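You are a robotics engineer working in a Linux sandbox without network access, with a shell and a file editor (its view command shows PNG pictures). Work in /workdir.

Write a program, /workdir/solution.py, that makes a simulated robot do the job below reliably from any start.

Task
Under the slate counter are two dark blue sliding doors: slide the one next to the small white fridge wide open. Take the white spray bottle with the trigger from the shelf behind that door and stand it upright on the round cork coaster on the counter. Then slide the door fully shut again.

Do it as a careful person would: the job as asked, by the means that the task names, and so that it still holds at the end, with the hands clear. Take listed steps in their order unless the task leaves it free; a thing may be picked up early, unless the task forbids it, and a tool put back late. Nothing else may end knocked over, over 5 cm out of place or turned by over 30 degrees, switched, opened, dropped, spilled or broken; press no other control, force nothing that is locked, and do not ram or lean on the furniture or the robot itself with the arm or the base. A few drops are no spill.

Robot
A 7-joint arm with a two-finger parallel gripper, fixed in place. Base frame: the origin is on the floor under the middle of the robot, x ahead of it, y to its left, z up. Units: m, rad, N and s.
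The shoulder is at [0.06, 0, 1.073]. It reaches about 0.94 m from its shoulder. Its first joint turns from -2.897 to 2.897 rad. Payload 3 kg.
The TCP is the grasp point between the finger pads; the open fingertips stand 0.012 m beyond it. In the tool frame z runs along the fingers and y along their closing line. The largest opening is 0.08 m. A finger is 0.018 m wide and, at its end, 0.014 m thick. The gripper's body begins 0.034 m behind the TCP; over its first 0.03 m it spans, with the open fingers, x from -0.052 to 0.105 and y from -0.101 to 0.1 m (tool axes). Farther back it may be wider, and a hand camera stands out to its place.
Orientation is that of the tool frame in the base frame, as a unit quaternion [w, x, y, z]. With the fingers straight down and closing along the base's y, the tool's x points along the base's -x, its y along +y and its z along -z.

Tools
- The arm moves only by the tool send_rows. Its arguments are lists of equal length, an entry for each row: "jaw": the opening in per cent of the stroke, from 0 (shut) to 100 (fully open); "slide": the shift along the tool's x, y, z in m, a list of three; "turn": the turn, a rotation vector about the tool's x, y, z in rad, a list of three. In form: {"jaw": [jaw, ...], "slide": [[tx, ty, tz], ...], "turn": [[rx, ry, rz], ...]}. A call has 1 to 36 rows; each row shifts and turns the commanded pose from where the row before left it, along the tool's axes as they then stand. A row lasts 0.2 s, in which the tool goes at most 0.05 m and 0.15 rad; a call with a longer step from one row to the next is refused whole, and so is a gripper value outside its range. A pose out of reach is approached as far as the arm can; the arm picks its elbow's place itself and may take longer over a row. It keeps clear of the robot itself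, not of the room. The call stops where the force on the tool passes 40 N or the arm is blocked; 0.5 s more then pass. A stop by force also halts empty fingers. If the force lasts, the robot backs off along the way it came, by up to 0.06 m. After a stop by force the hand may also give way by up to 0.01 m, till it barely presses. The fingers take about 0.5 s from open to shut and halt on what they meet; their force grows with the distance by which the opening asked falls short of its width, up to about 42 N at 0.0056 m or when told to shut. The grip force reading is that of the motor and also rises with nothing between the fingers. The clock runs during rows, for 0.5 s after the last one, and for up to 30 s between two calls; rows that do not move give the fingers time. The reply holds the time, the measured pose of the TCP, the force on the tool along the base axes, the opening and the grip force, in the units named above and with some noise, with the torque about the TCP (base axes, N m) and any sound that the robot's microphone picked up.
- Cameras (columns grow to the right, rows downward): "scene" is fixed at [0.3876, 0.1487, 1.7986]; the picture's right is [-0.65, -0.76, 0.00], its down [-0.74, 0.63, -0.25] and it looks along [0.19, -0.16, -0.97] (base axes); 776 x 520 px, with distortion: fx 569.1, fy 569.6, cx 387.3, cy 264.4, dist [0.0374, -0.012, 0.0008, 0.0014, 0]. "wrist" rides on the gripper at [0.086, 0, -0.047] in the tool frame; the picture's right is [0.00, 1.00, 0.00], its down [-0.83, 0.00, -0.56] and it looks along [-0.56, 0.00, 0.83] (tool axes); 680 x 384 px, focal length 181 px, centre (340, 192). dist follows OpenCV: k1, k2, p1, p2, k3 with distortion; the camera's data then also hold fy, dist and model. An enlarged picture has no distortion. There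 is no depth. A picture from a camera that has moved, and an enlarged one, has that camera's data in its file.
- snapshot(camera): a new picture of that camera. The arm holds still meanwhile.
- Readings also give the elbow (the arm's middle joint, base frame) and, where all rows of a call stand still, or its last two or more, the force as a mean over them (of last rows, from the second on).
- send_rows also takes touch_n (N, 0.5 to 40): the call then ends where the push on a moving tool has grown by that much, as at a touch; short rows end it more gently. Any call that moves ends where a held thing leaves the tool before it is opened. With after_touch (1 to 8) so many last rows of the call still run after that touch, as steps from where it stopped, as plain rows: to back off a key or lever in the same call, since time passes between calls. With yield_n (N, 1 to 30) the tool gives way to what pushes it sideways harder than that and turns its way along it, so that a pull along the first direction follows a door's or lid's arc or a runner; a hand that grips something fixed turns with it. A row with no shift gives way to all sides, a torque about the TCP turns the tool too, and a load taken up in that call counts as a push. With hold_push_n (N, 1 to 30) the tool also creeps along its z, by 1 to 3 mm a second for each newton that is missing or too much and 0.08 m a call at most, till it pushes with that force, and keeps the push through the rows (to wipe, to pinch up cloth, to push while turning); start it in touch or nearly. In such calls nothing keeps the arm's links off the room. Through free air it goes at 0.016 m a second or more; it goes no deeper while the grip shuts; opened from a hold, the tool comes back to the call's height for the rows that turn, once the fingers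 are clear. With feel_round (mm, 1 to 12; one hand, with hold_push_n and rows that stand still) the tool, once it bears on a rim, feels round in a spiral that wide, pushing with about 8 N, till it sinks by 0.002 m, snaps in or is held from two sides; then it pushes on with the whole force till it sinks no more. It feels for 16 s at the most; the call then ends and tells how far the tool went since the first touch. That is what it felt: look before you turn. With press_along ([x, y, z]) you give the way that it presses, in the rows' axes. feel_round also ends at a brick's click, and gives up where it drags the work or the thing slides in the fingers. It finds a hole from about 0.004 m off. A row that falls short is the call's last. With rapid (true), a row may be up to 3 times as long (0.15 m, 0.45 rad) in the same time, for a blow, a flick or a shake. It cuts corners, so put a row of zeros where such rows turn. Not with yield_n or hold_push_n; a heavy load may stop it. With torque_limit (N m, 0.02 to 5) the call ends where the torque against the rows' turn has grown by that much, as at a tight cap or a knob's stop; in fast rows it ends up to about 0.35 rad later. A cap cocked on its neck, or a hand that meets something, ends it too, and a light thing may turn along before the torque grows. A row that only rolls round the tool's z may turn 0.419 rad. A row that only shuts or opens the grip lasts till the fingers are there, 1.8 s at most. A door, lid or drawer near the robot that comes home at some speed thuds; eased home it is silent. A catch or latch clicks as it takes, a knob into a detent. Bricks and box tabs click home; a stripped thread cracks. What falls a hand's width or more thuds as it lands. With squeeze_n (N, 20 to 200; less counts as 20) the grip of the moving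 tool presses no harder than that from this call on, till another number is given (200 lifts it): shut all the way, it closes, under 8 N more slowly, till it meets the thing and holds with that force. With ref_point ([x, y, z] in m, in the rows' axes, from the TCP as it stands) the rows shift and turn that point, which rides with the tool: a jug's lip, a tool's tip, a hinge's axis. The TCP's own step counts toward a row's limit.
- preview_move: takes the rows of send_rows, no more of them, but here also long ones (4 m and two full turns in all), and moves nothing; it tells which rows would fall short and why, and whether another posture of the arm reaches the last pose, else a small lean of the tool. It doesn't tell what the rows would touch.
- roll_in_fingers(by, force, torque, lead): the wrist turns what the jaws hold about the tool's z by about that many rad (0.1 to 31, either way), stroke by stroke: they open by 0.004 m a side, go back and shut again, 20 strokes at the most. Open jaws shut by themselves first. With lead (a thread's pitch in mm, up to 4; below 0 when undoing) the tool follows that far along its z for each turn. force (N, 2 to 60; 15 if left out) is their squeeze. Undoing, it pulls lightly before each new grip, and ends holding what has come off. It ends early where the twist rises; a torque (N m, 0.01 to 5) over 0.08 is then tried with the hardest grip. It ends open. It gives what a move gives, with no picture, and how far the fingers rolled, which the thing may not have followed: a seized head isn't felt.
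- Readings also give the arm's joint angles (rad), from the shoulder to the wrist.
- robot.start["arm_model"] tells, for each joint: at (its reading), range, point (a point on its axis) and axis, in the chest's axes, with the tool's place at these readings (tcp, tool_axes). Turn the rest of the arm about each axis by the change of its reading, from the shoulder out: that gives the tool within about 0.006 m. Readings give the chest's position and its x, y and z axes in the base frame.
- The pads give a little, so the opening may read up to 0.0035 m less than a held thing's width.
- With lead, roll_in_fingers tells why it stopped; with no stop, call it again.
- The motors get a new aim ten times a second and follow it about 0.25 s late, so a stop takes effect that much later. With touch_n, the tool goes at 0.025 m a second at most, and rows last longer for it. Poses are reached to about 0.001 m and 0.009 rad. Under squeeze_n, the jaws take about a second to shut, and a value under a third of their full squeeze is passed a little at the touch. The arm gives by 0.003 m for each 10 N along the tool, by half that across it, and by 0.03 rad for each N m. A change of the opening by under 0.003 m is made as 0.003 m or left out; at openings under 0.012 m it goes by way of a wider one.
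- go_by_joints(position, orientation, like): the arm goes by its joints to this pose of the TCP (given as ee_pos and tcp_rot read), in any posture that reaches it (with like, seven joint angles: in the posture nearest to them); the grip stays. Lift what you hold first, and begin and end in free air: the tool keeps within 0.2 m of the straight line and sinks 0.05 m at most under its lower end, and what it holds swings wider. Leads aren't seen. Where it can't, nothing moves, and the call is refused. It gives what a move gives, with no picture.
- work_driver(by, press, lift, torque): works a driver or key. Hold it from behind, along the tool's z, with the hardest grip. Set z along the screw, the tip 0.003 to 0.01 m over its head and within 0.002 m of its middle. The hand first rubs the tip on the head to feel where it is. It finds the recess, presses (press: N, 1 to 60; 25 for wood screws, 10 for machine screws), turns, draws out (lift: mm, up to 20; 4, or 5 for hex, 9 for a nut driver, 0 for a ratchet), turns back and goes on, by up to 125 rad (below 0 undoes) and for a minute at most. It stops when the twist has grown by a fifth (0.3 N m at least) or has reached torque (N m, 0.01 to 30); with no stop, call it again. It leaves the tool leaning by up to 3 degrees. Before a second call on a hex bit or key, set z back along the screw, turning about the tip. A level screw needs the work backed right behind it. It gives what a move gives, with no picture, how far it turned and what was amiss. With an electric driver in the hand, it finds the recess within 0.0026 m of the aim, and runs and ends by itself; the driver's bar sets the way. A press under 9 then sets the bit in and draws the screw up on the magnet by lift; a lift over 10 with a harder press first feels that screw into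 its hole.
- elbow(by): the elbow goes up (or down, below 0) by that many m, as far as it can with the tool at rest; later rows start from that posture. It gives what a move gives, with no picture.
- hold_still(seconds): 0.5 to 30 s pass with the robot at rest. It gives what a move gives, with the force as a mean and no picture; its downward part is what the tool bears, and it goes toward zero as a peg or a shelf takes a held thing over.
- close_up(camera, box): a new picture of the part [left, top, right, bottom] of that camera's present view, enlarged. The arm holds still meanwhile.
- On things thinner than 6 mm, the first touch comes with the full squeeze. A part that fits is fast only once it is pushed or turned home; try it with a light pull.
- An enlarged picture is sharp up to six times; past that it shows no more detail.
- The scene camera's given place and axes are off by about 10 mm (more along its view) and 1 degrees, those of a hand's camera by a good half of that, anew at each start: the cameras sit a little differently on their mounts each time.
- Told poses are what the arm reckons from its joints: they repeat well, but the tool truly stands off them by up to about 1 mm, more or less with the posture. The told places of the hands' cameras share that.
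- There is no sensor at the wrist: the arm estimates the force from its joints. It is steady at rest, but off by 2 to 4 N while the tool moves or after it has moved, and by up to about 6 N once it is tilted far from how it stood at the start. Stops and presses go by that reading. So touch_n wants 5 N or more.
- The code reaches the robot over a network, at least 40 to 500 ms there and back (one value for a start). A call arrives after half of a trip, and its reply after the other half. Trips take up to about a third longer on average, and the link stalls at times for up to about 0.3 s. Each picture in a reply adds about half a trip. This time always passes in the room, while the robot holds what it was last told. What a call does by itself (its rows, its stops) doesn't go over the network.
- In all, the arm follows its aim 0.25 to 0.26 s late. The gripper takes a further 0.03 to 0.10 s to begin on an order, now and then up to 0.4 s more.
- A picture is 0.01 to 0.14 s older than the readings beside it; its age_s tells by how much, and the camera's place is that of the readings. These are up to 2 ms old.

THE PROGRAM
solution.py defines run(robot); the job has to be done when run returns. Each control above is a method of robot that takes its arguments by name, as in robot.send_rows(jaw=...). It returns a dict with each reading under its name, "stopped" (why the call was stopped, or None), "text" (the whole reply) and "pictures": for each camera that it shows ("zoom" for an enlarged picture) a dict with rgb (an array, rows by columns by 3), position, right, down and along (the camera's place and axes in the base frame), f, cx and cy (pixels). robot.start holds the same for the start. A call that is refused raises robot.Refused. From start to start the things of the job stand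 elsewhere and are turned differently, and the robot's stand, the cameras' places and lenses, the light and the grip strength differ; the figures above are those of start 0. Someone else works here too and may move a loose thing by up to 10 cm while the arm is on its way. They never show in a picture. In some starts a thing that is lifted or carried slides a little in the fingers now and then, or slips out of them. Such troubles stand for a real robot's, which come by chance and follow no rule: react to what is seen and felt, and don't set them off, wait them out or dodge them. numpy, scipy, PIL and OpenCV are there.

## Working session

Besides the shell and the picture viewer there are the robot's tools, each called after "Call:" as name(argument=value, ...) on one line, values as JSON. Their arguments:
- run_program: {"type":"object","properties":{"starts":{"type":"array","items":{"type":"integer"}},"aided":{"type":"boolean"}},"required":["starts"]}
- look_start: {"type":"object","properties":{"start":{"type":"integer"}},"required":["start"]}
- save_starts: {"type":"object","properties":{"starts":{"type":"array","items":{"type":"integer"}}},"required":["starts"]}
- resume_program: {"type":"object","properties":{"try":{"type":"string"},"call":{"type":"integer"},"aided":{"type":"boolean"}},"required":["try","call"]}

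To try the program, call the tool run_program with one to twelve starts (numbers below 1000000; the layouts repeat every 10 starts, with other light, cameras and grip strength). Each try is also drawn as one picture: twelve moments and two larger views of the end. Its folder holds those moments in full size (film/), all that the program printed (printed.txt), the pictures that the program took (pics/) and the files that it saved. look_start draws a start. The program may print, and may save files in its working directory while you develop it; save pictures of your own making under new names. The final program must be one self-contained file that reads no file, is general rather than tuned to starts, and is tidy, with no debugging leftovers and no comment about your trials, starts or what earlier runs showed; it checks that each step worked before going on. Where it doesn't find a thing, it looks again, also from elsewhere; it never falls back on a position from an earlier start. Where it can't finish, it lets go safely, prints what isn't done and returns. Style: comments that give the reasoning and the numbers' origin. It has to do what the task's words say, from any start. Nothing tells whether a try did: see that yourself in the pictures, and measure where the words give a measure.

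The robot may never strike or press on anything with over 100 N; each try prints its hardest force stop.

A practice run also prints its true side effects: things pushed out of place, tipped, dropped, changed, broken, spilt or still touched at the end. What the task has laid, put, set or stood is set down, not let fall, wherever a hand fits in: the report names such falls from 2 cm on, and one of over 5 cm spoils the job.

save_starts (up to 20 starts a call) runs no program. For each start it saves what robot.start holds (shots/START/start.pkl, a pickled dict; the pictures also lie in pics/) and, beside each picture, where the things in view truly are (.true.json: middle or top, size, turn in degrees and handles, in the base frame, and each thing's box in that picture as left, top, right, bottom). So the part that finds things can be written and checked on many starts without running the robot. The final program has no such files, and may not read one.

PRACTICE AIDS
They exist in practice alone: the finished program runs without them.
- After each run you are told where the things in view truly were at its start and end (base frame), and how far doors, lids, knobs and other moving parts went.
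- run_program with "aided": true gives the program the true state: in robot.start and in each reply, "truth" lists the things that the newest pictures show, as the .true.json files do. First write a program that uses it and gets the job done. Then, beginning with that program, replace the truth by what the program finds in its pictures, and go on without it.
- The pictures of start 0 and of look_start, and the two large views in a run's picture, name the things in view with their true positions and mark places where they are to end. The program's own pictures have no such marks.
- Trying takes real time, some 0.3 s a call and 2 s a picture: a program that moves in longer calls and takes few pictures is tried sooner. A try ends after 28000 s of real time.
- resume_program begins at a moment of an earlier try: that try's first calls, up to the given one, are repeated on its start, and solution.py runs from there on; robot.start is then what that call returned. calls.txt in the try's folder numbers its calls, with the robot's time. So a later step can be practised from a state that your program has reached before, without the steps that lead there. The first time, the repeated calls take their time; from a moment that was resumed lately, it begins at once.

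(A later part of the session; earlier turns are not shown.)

Call:
run_program(starts=[300,344,311,366,322], aided=true)

```text
start 300: the program ran to its end; ended at 225 s after 136 calls; force stops 0; side effects: none; picture: runs/044_start300/film.png
truly, at the start (base frame, m): shelf cupboard sliding door middle [0.659, 0.07, 0.441], slid to 0.0 (shut 0.0, open 0.54); cork coaster middle [0.733, 0.03, 0.913], turned 102.0 degrees
truly, at the end (base frame, m): shelf cupboard sliding door middle [0.659, 0.61, 0.441], slid to 0.54 (shut 0.0, open 0.54); desengordurante bottle middle [0.785, -0.101, 0.575], turned -91.0 degrees; cork coaster middle [0.733, 0.03, 0.913], turned 102.0 degrees; desengordurante bottle trigger middle [0.786, -0.064, 0.665], turned to -0.0 degrees (shut 0.0, open 20.0); sponge middle [0.816, 0.06, 0.456]; sponge middle [0.816, 0.18, 0.456]; sponge middle [0.816, 0.3, 0.456]
truly, parts that move: shelf cupboard sliding door slides from 0 (shut) to 540 (open) mm: 0 at the start, 0 to 540 on the way, 540 at the end; small fridge door turns from 0 (shut) to 112 (open) degrees: 0 at the start, 0 to 0 on the way, 0 at the end; sink cupboard sliding door slides from 0 (shut) to 540 (open) mm: 0 at the start, 0 to 0 on the way, 0 at the end; desengordurante bottle trigger turns from 0 (shut) to 20 (open) degrees: -0 at the start, -0 to -0 on the way, -0 at the end
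Trying again: the coaster was not found
Trying again: the coaster was not found
Trying again: the coaster was not found
Not done: stand the bottle on the coaster, slide the door shut, take the hand well clear (the bottle could not be set down on the coaster).

start 344: the program ran to its end; ended at 190 s after 109 calls; force stops 0; side effects: none; picture: runs/044_start344/film.png
truly, at the start (base frame, m): shelf cupboard sliding door middle [0.659, 0.07, 0.441], slid to 0.0 (shut 0.0, open 0.54); cork coaster middle [0.774, 0.034, 0.913], turned 170.0 degrees
truly, at the end (base frame, m): shelf cupboard sliding door middle [0.659, 0.61, 0.441], slid to 0.54 (shut 0.0, open 0.54); desengordurante bottle middle [0.788, -0.112, 0.575], turned -89.0 degrees; cork coaster middle [0.774, 0.034, 0.913], turned 170.0 degrees; desengordurante bottle trigger middle [0.788, -0.076, 0.665], turned to -0.0 degrees (shut 0.0, open 20.0); sponge middle [0.83, 0.045, 0.456]; sponge middle [0.83, 0.165, 0.456]; sponge middle [0.83, 0.285, 0.456]
truly, parts that move: shelf cupboard sliding door slides from 0 (shut) to 540 (open) mm: 0 at the start, 0 to 540 on the way, 540 at the end; small fridge door turns from 0 (shut) to 112 (open) degrees: 0 at the start, 0 to 0 on the way, 0 at the end; sink cupboard sliding door slides from 0 (shut) to 540 (open) mm: 0 at the start, 0 to 0 on the way, 0 at the end; desengordurante bottle trigger turns from 0 (shut) to 20 (open) degrees: -0 at the start, -0 to -0 on the way, -0 at the end
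Trying again: the coaster was not found
Trying again: the coaster was not found
Trying again: the coaster was not found
Not done: stand the bottle on the coaster, slide the door shut, take the hand well clear (the bottle could not be set down on the coaster).

start 311: the program ran to its end; ended at 111 s after 74 calls; force stops 0; side effects: none; picture: runs/044_start311/film.png
truly, at the start (base frame, m): shelf cupboard sliding door middle [0.487, 0.303, 0.441], slid to 0.0 (shut 0.0, open 0.54); cork coaster middle [0.623, 0.392, 0.913], turned 115.0 degrees; lid middle [0.495, 0.665, 1.143], turned -65.0 degrees; dish soap bottle middle [0.495, 0.665, 1.029], turned -65.0 degrees; salt crock lid middle [0.7, 0.587, 1.025], turned -135.0 degrees
truly, at the end (base frame, m): shelf cupboard sliding door middle [0.105, 0.685, 0.441], slid to 0.54 (shut 0.0, open 0.54); desengordurante bottle middle [0.693, 0.265, 0.575], turned -45.0 degrees; cork coaster middle [0.623, 0.392, 0.913], turned 115.0 degrees; desengordurante bottle trigger middle [0.667, 0.291, 0.665], turned to -0.0 degrees (shut 0.0, open 20.0); sponge middle [0.629, 0.431, 0.456]; sponge middle [0.544, 0.516, 0.456]; sponge middle [0.46, 0.601, 0.456]
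truly, parts that move: shelf cupboard sliding door slides from 0 (shut) to 540 (open) mm: 0 at the start, 0 to 540 on the way, 540 at the end; small fridge door turns from 0 (shut) to 112 (open) degrees: 0 at the start, 0 to 0 on the way, 0 at the end; sink cupboard sliding door slides from 0 (shut) to 540 (open) mm: 0 at the start, 0 to 0 on the way, 0 at the end; desengordurante bottle trigger turns from 0 (shut) to 20 (open) degrees: -0 at the start, -0 to -0 on the way, -0 at the end
Trying again: a false stop
Trying again: a false stop
Trying again: a false stop
Not done: stand the bottle on the coaster, slide the door shut, take the hand well clear (the bottle's way out is blocked).

start 366: the program ran to its end; ended at 122 s after 86 calls; force stops 0; side effects: none; picture: runs/044_start366/film.png
truly, at the start (base frame, m): shelf cupboard sliding door middle [0.381, 0.551, 0.441], slid to 0.0 (shut 0.0, open 0.54); cork coaster middle [0.472, 0.641, 0.913], turned 113.0 degrees
truly, at the end (base frame, m): shelf cupboard sliding door middle [-0.001, 0.932, 0.441], slid to 0.54 (shut 0.0, open 0.54); desengordurante bottle middle [0.576, 0.529, 0.575], turned -47.0 degrees; cork coaster middle [0.472, 0.641, 0.913], turned 113.0 degrees; desengordurante bottle trigger middle [0.551, 0.556, 0.665], turned to -0.0 degrees (shut 0.0, open 20.0); sponge middle [0.498, 0.676, 0.456]; sponge middle [0.413, 0.761, 0.456]; sponge middle [0.328, 0.846, 0.456]
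truly, parts that move: shelf cupboard sliding door slides from 0 (shut) to 540 (open) mm: 0 at the start, 0 to 540 on the way, 540 at the end; small fridge door turns from 0 (shut) to 112 (open) degrees: 0 at the start, 0 to 0 on the way, 0 at the end; sink cupboard sliding door slides from 0 (shut) to 540 (open) mm: 0 at the start, 0 to 0 on the way, 0 at the end; desengordurante bottle trigger turns from 0 (shut) to 20 (open) degrees: -0 at the start, -0 to -0 on the way, -0 at the end
Trying again: a false stop
Trying again: a false stop
Trying again: a false stop
Not done: stand the bottle on the coaster, slide the door shut, take the hand well clear (the bottle's way out is blocked).

start 322: the program ran to its end; ended at 183 s after 106 calls; force stops 0; side effects: none; picture: runs/044_start322/film.png
truly, at the start (base frame, m): shelf cupboard sliding door middle [0.657, -0.133, 0.441], slid to 0.0 (shut 0.0, open 0.54); cork coaster middle [0.767, -0.264, 0.913], turned -152.0 degrees
truly, at the end (base frame, m): shelf cupboard sliding door middle [1.038, 0.249, 0.441], slid to 0.54 (shut 0.0, open 0.54); desengordurante bottle middle [0.635, -0.327, 0.575], turned -130.0 degrees; cork coaster middle [0.767, -0.264, 0.913], turned -152.0 degrees; desengordurante bottle trigger middle [0.658, -0.298, 0.665], turned to -0.0 degrees (shut 0.0, open 20.0); sponge middle [0.785, -0.247, 0.456]; sponge middle [0.87, -0.163, 0.456]; sponge middle [0.955, -0.078, 0.456]
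truly, parts that move: shelf cupboard sliding door slides from 0 (shut) to 540 (open) mm: 0 at the start, 0 to 540 on the way, 540 at the end; small fridge door turns from 0 (shut) to 112 (open) degrees: 0 at the start, 0 to 0 on the way, 0 at the end; sink cupboard sliding door slides from 0 (shut) to 540 (open) mm: 0 at the start, 0 to 0 on the way, 0 at the end; desengordurante bottle trigger turns from 0 (shut) to 20 (open) degrees: -0 at the start, -0 to -0 on the way, -0 at the end
Trying again: the coaster was not found
Trying again: the coaster was not found
Trying again: the coaster was not found
Not done: stand the bottle on the coaster, slide the door shut, take the hand well clear (the bottle could not be set down on the coaster).
```

```bash
cd /workdir; wc -l fin/final.py; sed -n 1,420p fin/final.py
```

```text
1251 fin/final.py
"""Slide the door by the fridge open, stand the spray bottle on the coaster, and slide the door shut.

Places are in the kitchen frame, which is found from the pictures. Its origin is on the floor under the handle of
the shut door; u points into the counter, v to the left (the way the door opens) and z up. Lengths are in m, forces
in N, and angles in rad, but for the hand's yaw, pitch and roll, which are in degrees. The sizes of furniture,
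bottle and coaster were measured on them; those of the robot come from its description.

Arm plans postures, Body makes the robot's calls, Eye finds things in pictures, and Job holds the steps.
"""
import cv2
import numpy as np
from scipy.interpolate import interp1d
from scipy.ndimage import maximum_filter
from scipy.spatial.transform import Rotation

deg = np.radians
IN, LEFT, UP = np.eye(3)


class Trouble(Exception):
    """A step did not work."""


# ---------------------------------------------------------------- geometry

def vec(*values):
    return np.array(values, float)


def rz(angle):
    c, s, o = np.cos(angle), np.sin(angle), np.zeros(np.shape(angle))
    return np.stack([c, -s, o, s, c, o, o, o, o + 1], -1).reshape(o.shape + (3, 3))


def ry(angle):
    c, s, o = np.cos(angle), np.sin(angle), np.zeros(np.shape(angle))
    return np.stack([c, o, s, o, o + 1, o, -s, o, c], -1).reshape(o.shape + (3, 3))


def wrap(angle):
    return (angle + np.pi) % (2 * np.pi) - np.pi


def turned(rotation_vector):
    return Rotation.from_rotvec(rotation_vector).as_matrix()


def hand(yaw=0.0, pitch=0.0, roll=0.0):
    """Tool axes: level, facing the counter, camera on top; then turned left, dipped and rolled."""
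    return rz(deg(yaw)) @ ry(deg(pitch + 90)) @ rz(deg(roll + 180))


def ahead(yaw):
    return rz(deg(yaw)) @ IN


def level(direction):
    flat = direction * vec(1, 1, 0)
    return flat / np.linalg.norm(flat)


def line(*corners, step=0.03):
    """Points along a polyline, at most `step` apart."""
    points = [corners[0]]
    for a, b in zip(corners, corners[1:]):
        points.extend(np.linspace(a, b, 1 + max(1, int(np.ceil(np.linalg.norm(b - a) / step))))[1:])
    return points


def box(u0, u1, v0, v1, z0, z1):
    return [[u0, v0, z0], [u1, v1, z1]]


def box_distance(points, boxes):
    """Distance to the nearest box; negative inside one."""
    d = np.maximum(boxes[:, 0] - points[..., None, :], points[..., None, :] - boxes[:, 1])
    return (np.linalg.norm(np.maximum(d, 0), axis=-1) + np.minimum(d.max(-1), 0)).min(-1)


def tube(radius, low, high):
    """Corners of an upright cylinder."""
    return np.array([(radius * np.cos(a), radius * np.sin(a), z)
                     for a in deg(np.arange(0, 360, 24)) for z in (low, high)])


def slab(half, *outline):
    """Corners of a plate with this (y, z) outline that reaches `half` either way along x."""
    return np.array([(x, y, z) for y, z in outline for x in (-half, half)])


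# ---------------------------------------------------------------- measured sizes

SHELF, COASTER_TOP = 0.44, 0.916  # the coaster is 6 mm thick and lies on a counter 0.91 high
UNDER_COUNTER = 0.8               # a foot lower than this is in the cupboard
TRAVEL = 0.54                     # of the door, from stop to stop
ON_HANDLE = -0.008                # u of the TCP on the handle: the fingertips stay 8 mm off the door's stile

# What the arm keeps clear of. Loose things are boxed generously.
ROOM = np.array([
    box(-0.025, 1, -2, 2, 0.87, 0.91),      # counter slab
    box(-0.02, 0.04, -2, 2, 0.825, 0.9),    # rail under it
    box(-0.025, 1, -2, -0.032, 0, 0.9),     # fridge and frame post
    box(-0.08, 0, -0.68, -0.55, 0.3, 0.9),  # fridge handle
    box(-0.02, 1, 0.51, 2, 0, 0.9),         # both doors, when open
    box(0.09, 1, -2, 2, 0, 0.40),           # under the shelf
    box(0.30, 1, -2, 2, 0.9, 1.25),         # things along the wall
    box(0.23, 1, 0.47, 2, 0.9, 1.2),        # dish soap
    box(0.15, 1, -2, 0.08, 0.9, 1.25),      # big basket
    box(0.55, 1, -2, 2, 0, 3),              # wall
    box(-3, 1, -2, -1.0, 0, 3),             # stove
    box(-1.1, -0.58, 0.66, 1.15, 0, 0.95),  # chair
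])
# Entered only on straight, slow paths: the doorway while the door is at work, else the space over the shelf.
DOORWAY, SHELF_SPACE = box(-0.02, 1, -2, 2, 0, 0.9), box(0.08, 1, -2, 2, 0, 0.9)
# The robot's own plate, column, camera mast and first link, in the base frame.
STAND = np.array([box(-0.21, 0.17, -0.15, 0.22, 0.69, 0.745), box(-0.08, 0.08, -0.05, 0.11, 0, 0.7),
                  box(-0.2, -0.14, 0.14, 0.2, 0.7, 2.5), box(-0.04, 0.14, -0.08, 0.08, 0.7, 1.14)])

# Upright edges of the shut front: u, v, lower and upper end, and whether light and blue rise towards the right.
DOOR_EDGES = np.array([
    (-0.0050, 0.0055, 0.50, 0.62, 0.5, -1),   # the handle
    (-0.0072, -0.0055, 0.50, 0.62, -1, 0),
    (0.0162, -0.0100, 0.45, 0.78, 1, -0.5),   # the door's stile; these three move with the door
    (0.0121, -0.0286, 0.45, 0.78, -1, 0),     # the gap beside it
    (-0.0140, -0.0324, 0.45, 0.78, 1, 0),     # the frame post
    (-0.0143, -0.0615, 0.45, 0.78, 0.5, -1),  # the white fridge
    (-0.0098, 0.5855, 0.30, 0.70, -1, 0),     # the near end of the other door
    (0.0046, 0.5842, 0.30, 0.70, -1, 0),
    (0.0127, 0.5787, 0.30, 0.70, 1, 1),
])

PALM = slab(0.02, (-0.1, -0.034), (0.1, -0.034), (-0.1, -0.06), (0.1, -0.06))  # in tool axes
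# One finger in tool axes, y counted from its pad: its outline, and the edges where the dark pad meets lighter ground.
FINGER = slab(0.0105, (0, 0.012), (0.0145, 0.012), (0, -0.005), (0.012, -0.04), (0.036, -0.04))
FINGER_EDGES = np.array([
    [(0.0100, 0.0094, -0.0043), (0.0088, 0.0097, 0.0120)], [(-0.0069, 0.0080, -0.0047), (0.0101, 0.0081, -0.0047)],
    [(0.0088, 0.0097, 0.0120), (0.0097, 0.0145, 0.0111)], [(0.0097, 0.0145, 0.0111), (0.0097, 0.0145, -0.0042)]])

# The bottle, from the middle of its foot, with y towards the nozzle. It is told from all else by its teal parts.
TEAL_PARTS = [
    tube(0.0161, 0.2086, 0.2247),                                                         # collar
    tube(0.0102, 0.2247, 0.245),                                                          # stem
    slab(0.005, (0.0315, 0.252), (0.0395, 0.252), (0.0395, 0.222), (0.0468, 0.222)),      # trigger, upper half
    slab(0.005, (0.0395, 0.2015), (0.0445, 0.2015), (0.0395, 0.222), (0.0468, 0.222)),    # trigger, lower half
    slab(0.0072, (0.0445, 0.2523), (0.0445, 0.2673), (0.0579, 0.2523), (0.0579, 0.2673)),  # nozzle
]
HEAD = slab(0.0102, (-0.03, 0.269), (0.0444, 0.269), (0.0444, 0.2494), (0.0147, 0.2386), (-0.035, 0.2386))
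BODY = np.vstack([tube(1, 0, 0.1) * vec(0.032, 0.056, 1), tube(0.016, 0.18, 0.22)])
BOTTLE_BALLS = [(0, y, z, 0.035) for y in (-0.025, 0.025) for z in (0.035, 0.09)] + [
    (0, 0, 0.14, 0.035), (0, 0.035, 0.245, 0.028), (0, -0.02, 0.255, 0.025)]
# At this height the 0.03 wide neck takes a finger between the shoulder (0.18) and the trigger's tip (0.2015),
# and the collar above keeps the bottle from sliding through the grip.
NECK = 0.189
# Hanging by its collar, the bottle may work its way behind the pads, which then shut to less than this. It stays
# caught there, up to 0.02 nearer the palm, and drops 0.03 at most, till a finger is wedged behind the trigger.
BEHIND_PADS = 0.027
NOZZLE = vec(0, 0.057, 0.26)  # the middle of its front face


# ---------------------------------------------------------------- planning

class Arm:
    """Kinematics and planning. The robot does not keep clear of the room, so each posture is chosen here."""

    # Shoulder to elbow, elbow to wrist, wrist to TCP: the steps between the joints' points in arm_model.
    UPPER, FORE, TOOL = vec(0.0825, 0, 0.316), vec(-0.0825, 0, 0.384), vec(-0.088, 0, 0.207)
    STRETCHED = np.arctan2(UPPER[0], UPPER[2]) - np.arctan2(FORE[0], FORE[2])
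    # Balls that cover the links and the hand: index into frames(), centre in that frame, radius.
    LINKS = [(0, -0.07, 0, -0.11, 0.065), (0, 0, -0.055, 0, 0.068), (0, 0, 0, 0, 0.068), (0, 0, 0.055, 0, 0.068),
             (1, -0.07, 0, 0.09, 0.062), (2, 0, 0, -0.22, 0.06), (2, 0, 0.04, -0.17, 0.048),
             (2, 0, 0.07, -0.115, 0.04), (2, 0, 0.082, -0.06, 0.046), (2, 0, 0.075, 0, 0.057),
             (2, 0, 0.035, 0, 0.057), (2, 0, -0.008, 0, 0.055), (3, -0.088, 0, -0.04, 0.048),
             (3, -0.088, 0, 0.01, 0.05), (3, -0.088, 0, 0.06, 0.05), (4, 0.04, -0.045, -0.125, 0.036)]
    HAND = [(4, 0, y, -0.067, 0.038) for y in (-0.072, -0.025, 0.025, 0.072)] + [
        (4, 0.088, 0, -0.066, 0.024), (4, 0, 0.045, -0.01, 0.024), (4, 0, -0.045, -0.01, 0.024)]

    def __init__(self, start):
        self.low, self.high = np.array(start["arm_model"]["range"]).T
        self.shoulder = np.array(start["chest position"]) + start["arm_model"]["point"][0]
        self.origin, self.yaw = np.zeros(3), 0.0  # of the kitchen frame in the base frame; Eye finds them
        self.keep_out = [DOORWAY]                 # further boxes for routes; a standing bottle's comes second
        self.load = []                            # balls for what the hand holds
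        self.dice = np.random.default_rng(0)

    def to_base(self, points):
        return points @ rz(-self.yaw) + self.origin

    def to_room(self, points):
        return (points - self.origin) @ rz(self.yaw)

    def frames(self, q):
        """(place, axes) of upper arm, elbow, forearm, wrist and tool, for any stack of postures."""
        upper = rz(q[..., 0] - self.yaw) @ ry(q[..., 1]) @ rz(q[..., 2])
        bent = upper @ ry(q[..., 3])
        fore = bent @ rz(q[..., 4])
        last = fore @ ry(q[..., 5])
        elbow = self.to_room(self.shoulder) + upper @ self.UPPER
        wrist = elbow + bent @ self.FORE
        tool = wrist + last @ self.TOOL, last @ rz(q[..., 6])
        return (elbow, upper), (elbow, bent), (wrist, fore), (wrist, last), tool

    def postures(self, place, axes):
        """All postures for a tool pose: the last joint is swept, the other six follow in closed form."""
        q7 = np.arange(self.low[6], self.high[6], 0.02)
        last = axes @ rz(-q7)
        reach = place - last @ self.TOOL - self.to_room(self.shoulder)
        a, b = np.linalg.norm(self.UPPER), np.linalg.norm(self.FORE)
        with np.errstate(invalid="ignore"):  # out of reach gives NaN, which the last line drops
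            q4 = self.STRETCHED + np.arccos(((reach ** 2).sum(1) - a * a - b * b) / (2 * a * b))
            d4 = ry(-q4) @ self.UPPER + self.FORE      # shoulder to wrist, in the axes of joint 4
            d6 = np.einsum("nji,nj->ni", last, reach)  # the same in those of joint 6
            spread = np.arccos(d4[:, 2] / np.hypot(d6[:, 0], d6[:, 2]))
        found = []
        for side in (1, -1):
            q6 = wrap(side * spread - np.arctan2(d6[:, 0], d6[:, 2]))
            d5 = np.einsum("nij,nj->ni", ry(q6), d6)
            q5 = wrap(np.arctan2(0, d4[:, 0]) - np.arctan2(d5[:, 1], d5[:, 0]))
            r = rz(self.yaw) @ last @ ry(-q6) @ rz(-q5) @ ry(-q4)  # left to the shoulder's z-y-z joints
            for s in (1, -1):
                found.append(np.stack([np.arctan2(s * r[:, 1, 2], s * r[:, 0, 2]),
                                       s * np.arccos(r[:, 2, 2].clip(-1, 1)),
                                       np.arctan2(s * r[:, 2, 1], -s * r[:, 2, 0]), q4, q5, q6, q7], 1))
        q = np.vstack(found)
        return q[self.slack(q) > 0.012]  # poses are reached to 0.009 rad

    def slack(self, q):
        """Angle left to the nearest joint limit or to the stretched elbow."""
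        return np.minimum(np.minimum(q - self.low, self.high - q).min(-1), q[..., 3] - self.STRETCHED)

    def clearance(self, q, with_hand=True, also=()):
        """Least distance of arm, hand and load from the room, the stand and the arm itself."""
        frames, balls = self.frames(q), self.LINKS + self.HAND + self.load
        centres = np.stack([frames[k][0] + frames[k][1] @ vec(x, y, z) for k, x, y, z, _ in balls], -2)
        radii, n = np.array(balls)[:, 4], len(self.LINKS)
        room = (box_distance(centres, np.array([*ROOM, *also])) - radii)[..., :None if with_hand else n]
        stand = box_distance(self.to_base(centres[..., 1:, :]), STAND) - radii[1:]
        # Hand and load can meet only the first eight balls; the others are the wrist that bears them.
        apart = np.linalg.norm(centres[..., :8, None, :] - centres[..., None, n:, :], axis=-1)
        own = apart - radii[:8, None] - radii[n:]
        return np.minimum(np.minimum(room.min(-1), stand.min(-1)), own.min((-1, -2)))

    def tracks(self, poses, with_hand=True):
        """The cheapest chain of postures along the poses, for each posture at the first one: [(cost, chain)].

        Dynamic programming from the last pose back. A cost of 1 stands for 0.03 m of clearance, for 0.15 rad
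        of slack, or for a step of 0.14 rad; a step of 0.4 rad would swing the tool off its line.
        """
        costs = chains = None
        for place, axes in poses[::-1]:
            q = self.postures(place, axes)
            clear = self.clearance(q, with_hand)
            q, clear = q[clear > 0.004], clear[clear > 0.004]  # twice the error of the kitchen frame
            strain = (0.03 / clear) ** 2 + 0.15 / self.slack(q)
            if chains is None:
                costs, chains = strain, q[:, None]
            else:
                jumps = np.linalg.norm(q[:, None] - chains[:, 0], axis=-1)
                onward = np.where(jumps < 0.4, costs + 50 * jumps ** 2, np.inf)
                costs = strain + onward.min(1)
                chains = np.concatenate([q[:, None], chains[onward.argmin(1)]], 1)[costs < np.inf]
                costs = costs[costs < np.inf]
            if not len(costs):
                return []
        return list(zip(costs / len(poses), chains))

    def levelled(self, q):
        """The nearby posture in which the hand is level, with its x axis upright (Newton steps)."""
        for _ in range(2):
            lean = self.frames(q + np.vstack([np.zeros(7), 1e-4 * np.eye(7)]))[-1][1][:, :2, 0]
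            q = q - np.linalg.pinv((lean[1:] - lean[0]).T / 1e-4, 0.05) @ lean[0]
        return q

    def advance(self, a, b, safe, most=60):
        """Postures from a towards b in steps of 0.15 rad, as far as they are safe; b is the last if it was reached."""
        steps, q = [], a
        while len(steps) < most and q is not b:
            left = np.linalg.norm(b - q)
            q = b if left < 0.2 else q + (b - q) * 0.15 / left
            if self.load and q is not b:
                q = self.levelled(q)
            if np.linalg.norm(b - q) > left - 0.03 and q is not b:  # levelling undid the step
                break
            steps.append(q)
        good = safe(np.array(steps)) if steps else []
        return steps[:int(np.argmin(np.append(good, False)))]

    def route(self, start, goals, margin):
        """Postures from start to one of the goals (RRT-connect, then short cuts), or None.

        With a load the hand stays level: on sloping fingers a slipping bottle would run off the pads.
        """
        ends = np.vstack([start, goals])
        tight = np.minimum(self.clearance(ends, also=self.keep_out), margin) - 0.004

        def safe(q):
            # Near an end that has less room than the margin, the demand grows from what that end has.
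            need = (tight + 0.04 * np.linalg.norm(q[:, None] - ends, axis=-1)).min(1).clip(None, margin)
            return (self.clearance(q, also=self.keep_out) > need) & (self.slack(q) > 0.01)

        def grow(tree, aim, most):
            nodes, parents = tree
            at = int(np.linalg.norm(np.array(nodes) - aim, axis=1).argmin())
            for q in self.advance(nodes[at], aim, safe, most):
                nodes.append(q)
                parents.append(at)
                at = len(nodes) - 1
            return at

        def branch(tree, at):
            return [] if at is None else [tree[0][at]] + branch(tree, tree[1][at])

        trees = [([start], [None]), (list(goals), [None] * len(goals))]
        for turn in range(1200):  # turn 0 tries the direct way
            one, other = trees[turn % 2], trees[1 - turn % 2]
            tip = grow(one, self.dice.uniform(self.low, self.high), 6) if turn else 0
            meet = grow(other, one[0][tip], 60)
            if other[0][meet] is one[0][tip]:
                path = branch(one, tip)[::-1] + branch(other, meet)[1:]
                break
        else:
            return None
        path = path[::-1] if turn % 2 else path
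        for _ in range(80 if turn else 0):
            i, j = sorted(self.dice.choice(len(path), 2, replace=False))
            cut = self.advance(path[i], path[j], safe)
            if cut and cut[-1] is path[j] and len(cut) <= j - i:
                path[i + 1:j + 1] = cut
        return path


# ---------------------------------------------------------------- moving

class Body:
    """The robot's calls, in the kitchen frame and with their outcome checked."""

    def __init__(self, robot):
        self.robot, self.state, self.arm = robot, robot.start, Arm(robot.start)
        self.jaw = 100.0

    def call(self, name, **arguments):
        try:
            reply = getattr(self.robot, name)(**arguments)
        except self.robot.Refused as refusal:
            raise Trouble(f"{name} was refused: {refusal}") from None
        if "ee_pos" in reply:
            self.state = reply
        return reply

    @property
    def posture(self):
        return np.array(self.state["joint angles"])

    @property
    def place(self):
        return self.arm.to_room(np.array(self.state["ee_pos"]))

    @property
    def axes(self):
        return rz(-self.arm.yaw) @ Rotation.from_quat(np.roll(self.state["tcp_rot"], -1)).as_matrix()

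    @property
    def pose(self):
        return self.place, self.axes

    @property
    def force(self):
        return np.array(self.state["contact_force"]) @ rz(self.arm.yaw)

    @property
    def gap(self):
        return self.state["finger_gap"]

    def grip(self, gap):
        """Open or shut the fingers. Four rows (0.8 s) cover their delay and their 0.5 s stroke."""
        self.jaw = 100 * gap / 0.08
        self.call("send_rows", jaw=[self.jaw] * 4, slide=[[0, 0, 0]] * 4, turn=[[0, 0, 0]] * 4)

    def shift(self, by, step=0.015, axes=None, **options):
        """A straight move of the tool, by `step` and 0.05 rad a row; tells whether something stopped it."""
        start = self.axes
        turn = np.zeros(3) if axes is None else Rotation.from_matrix(start.T @ axes).as_rotvec()
        n = int(np.clip(np.ceil(max(np.linalg.norm(by) / step, np.linalg.norm(turn) / 0.05)), 1, 36))
        slides = [(by / n @ start @ turned(turn * i / n)).tolist() for i in range(n)]
        reply = self.call("send_rows", jaw=[self.jaw] * n, slide=slides, turn=[(turn / n).tolist()] * n, **options)
        return bool(reply["stopped"])

    def creep_to(self, place, axes=None, within=0.003):
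        """A slow straight move on which nothing is to be touched; 8 N is twice the force reading's error."""
        if self.shift(place - self.place, 0.005, axes, touch_n=8) or np.linalg.norm(self.place - place) > within:
            raise Trouble("the hand did not get to its place")

    def take_posture(self, q, pose=None):
        """Go by the joints. The arm's model is good to 0.006 m; 0.35 rad off would be another posture."""
        place, axes = pose or self.arm.frames(q)[-1]
        turn = np.roll(Rotation.from_matrix(rz(self.arm.yaw) @ axes).as_quat(), 1)
        reply = self.call("go_by_joints", position=self.arm.to_base(place).tolist(), orientation=turn.tolist(),
                          like=q.tolist())
        if reply["stopped"] or np.linalg.norm(self.place - place) > 0.006 or np.abs(self.posture - q).max() > 0.35:
            raise Trouble(f"the arm did not get to its posture ({reply['stopped'] or 'it fell short'})")

    def progress(self, chain):
        """The index of the posture that has the tool nearest to where it is."""
        return int(np.linalg.norm(self.arm.frames(chain)[-1][0] - self.place, axis=1).argmin())

    def steer(self, chain):
        """Bring the elbow to where the chain has it, in steps so small that the tool stays put."""
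        pose, wanted = self.pose, chain[self.progress(chain)]
        options = self.arm.postures(*pose)
        for _ in range(3):
            near = options[np.abs(options - self.posture).max(1) < 0.15]
            if not len(near):
                break
            q = near[np.linalg.norm(near - wanted, axis=1).argmin()]
            if np.abs(q - self.posture).max() < 0.06:
                break
            self.take_posture(q, pose)

    def glide(self, chain):
        """Take the tool through the poses of these postures, by rows that speed up and slow down like a cosine."""
        places = self.arm.frames(chain)[-1][0]
```

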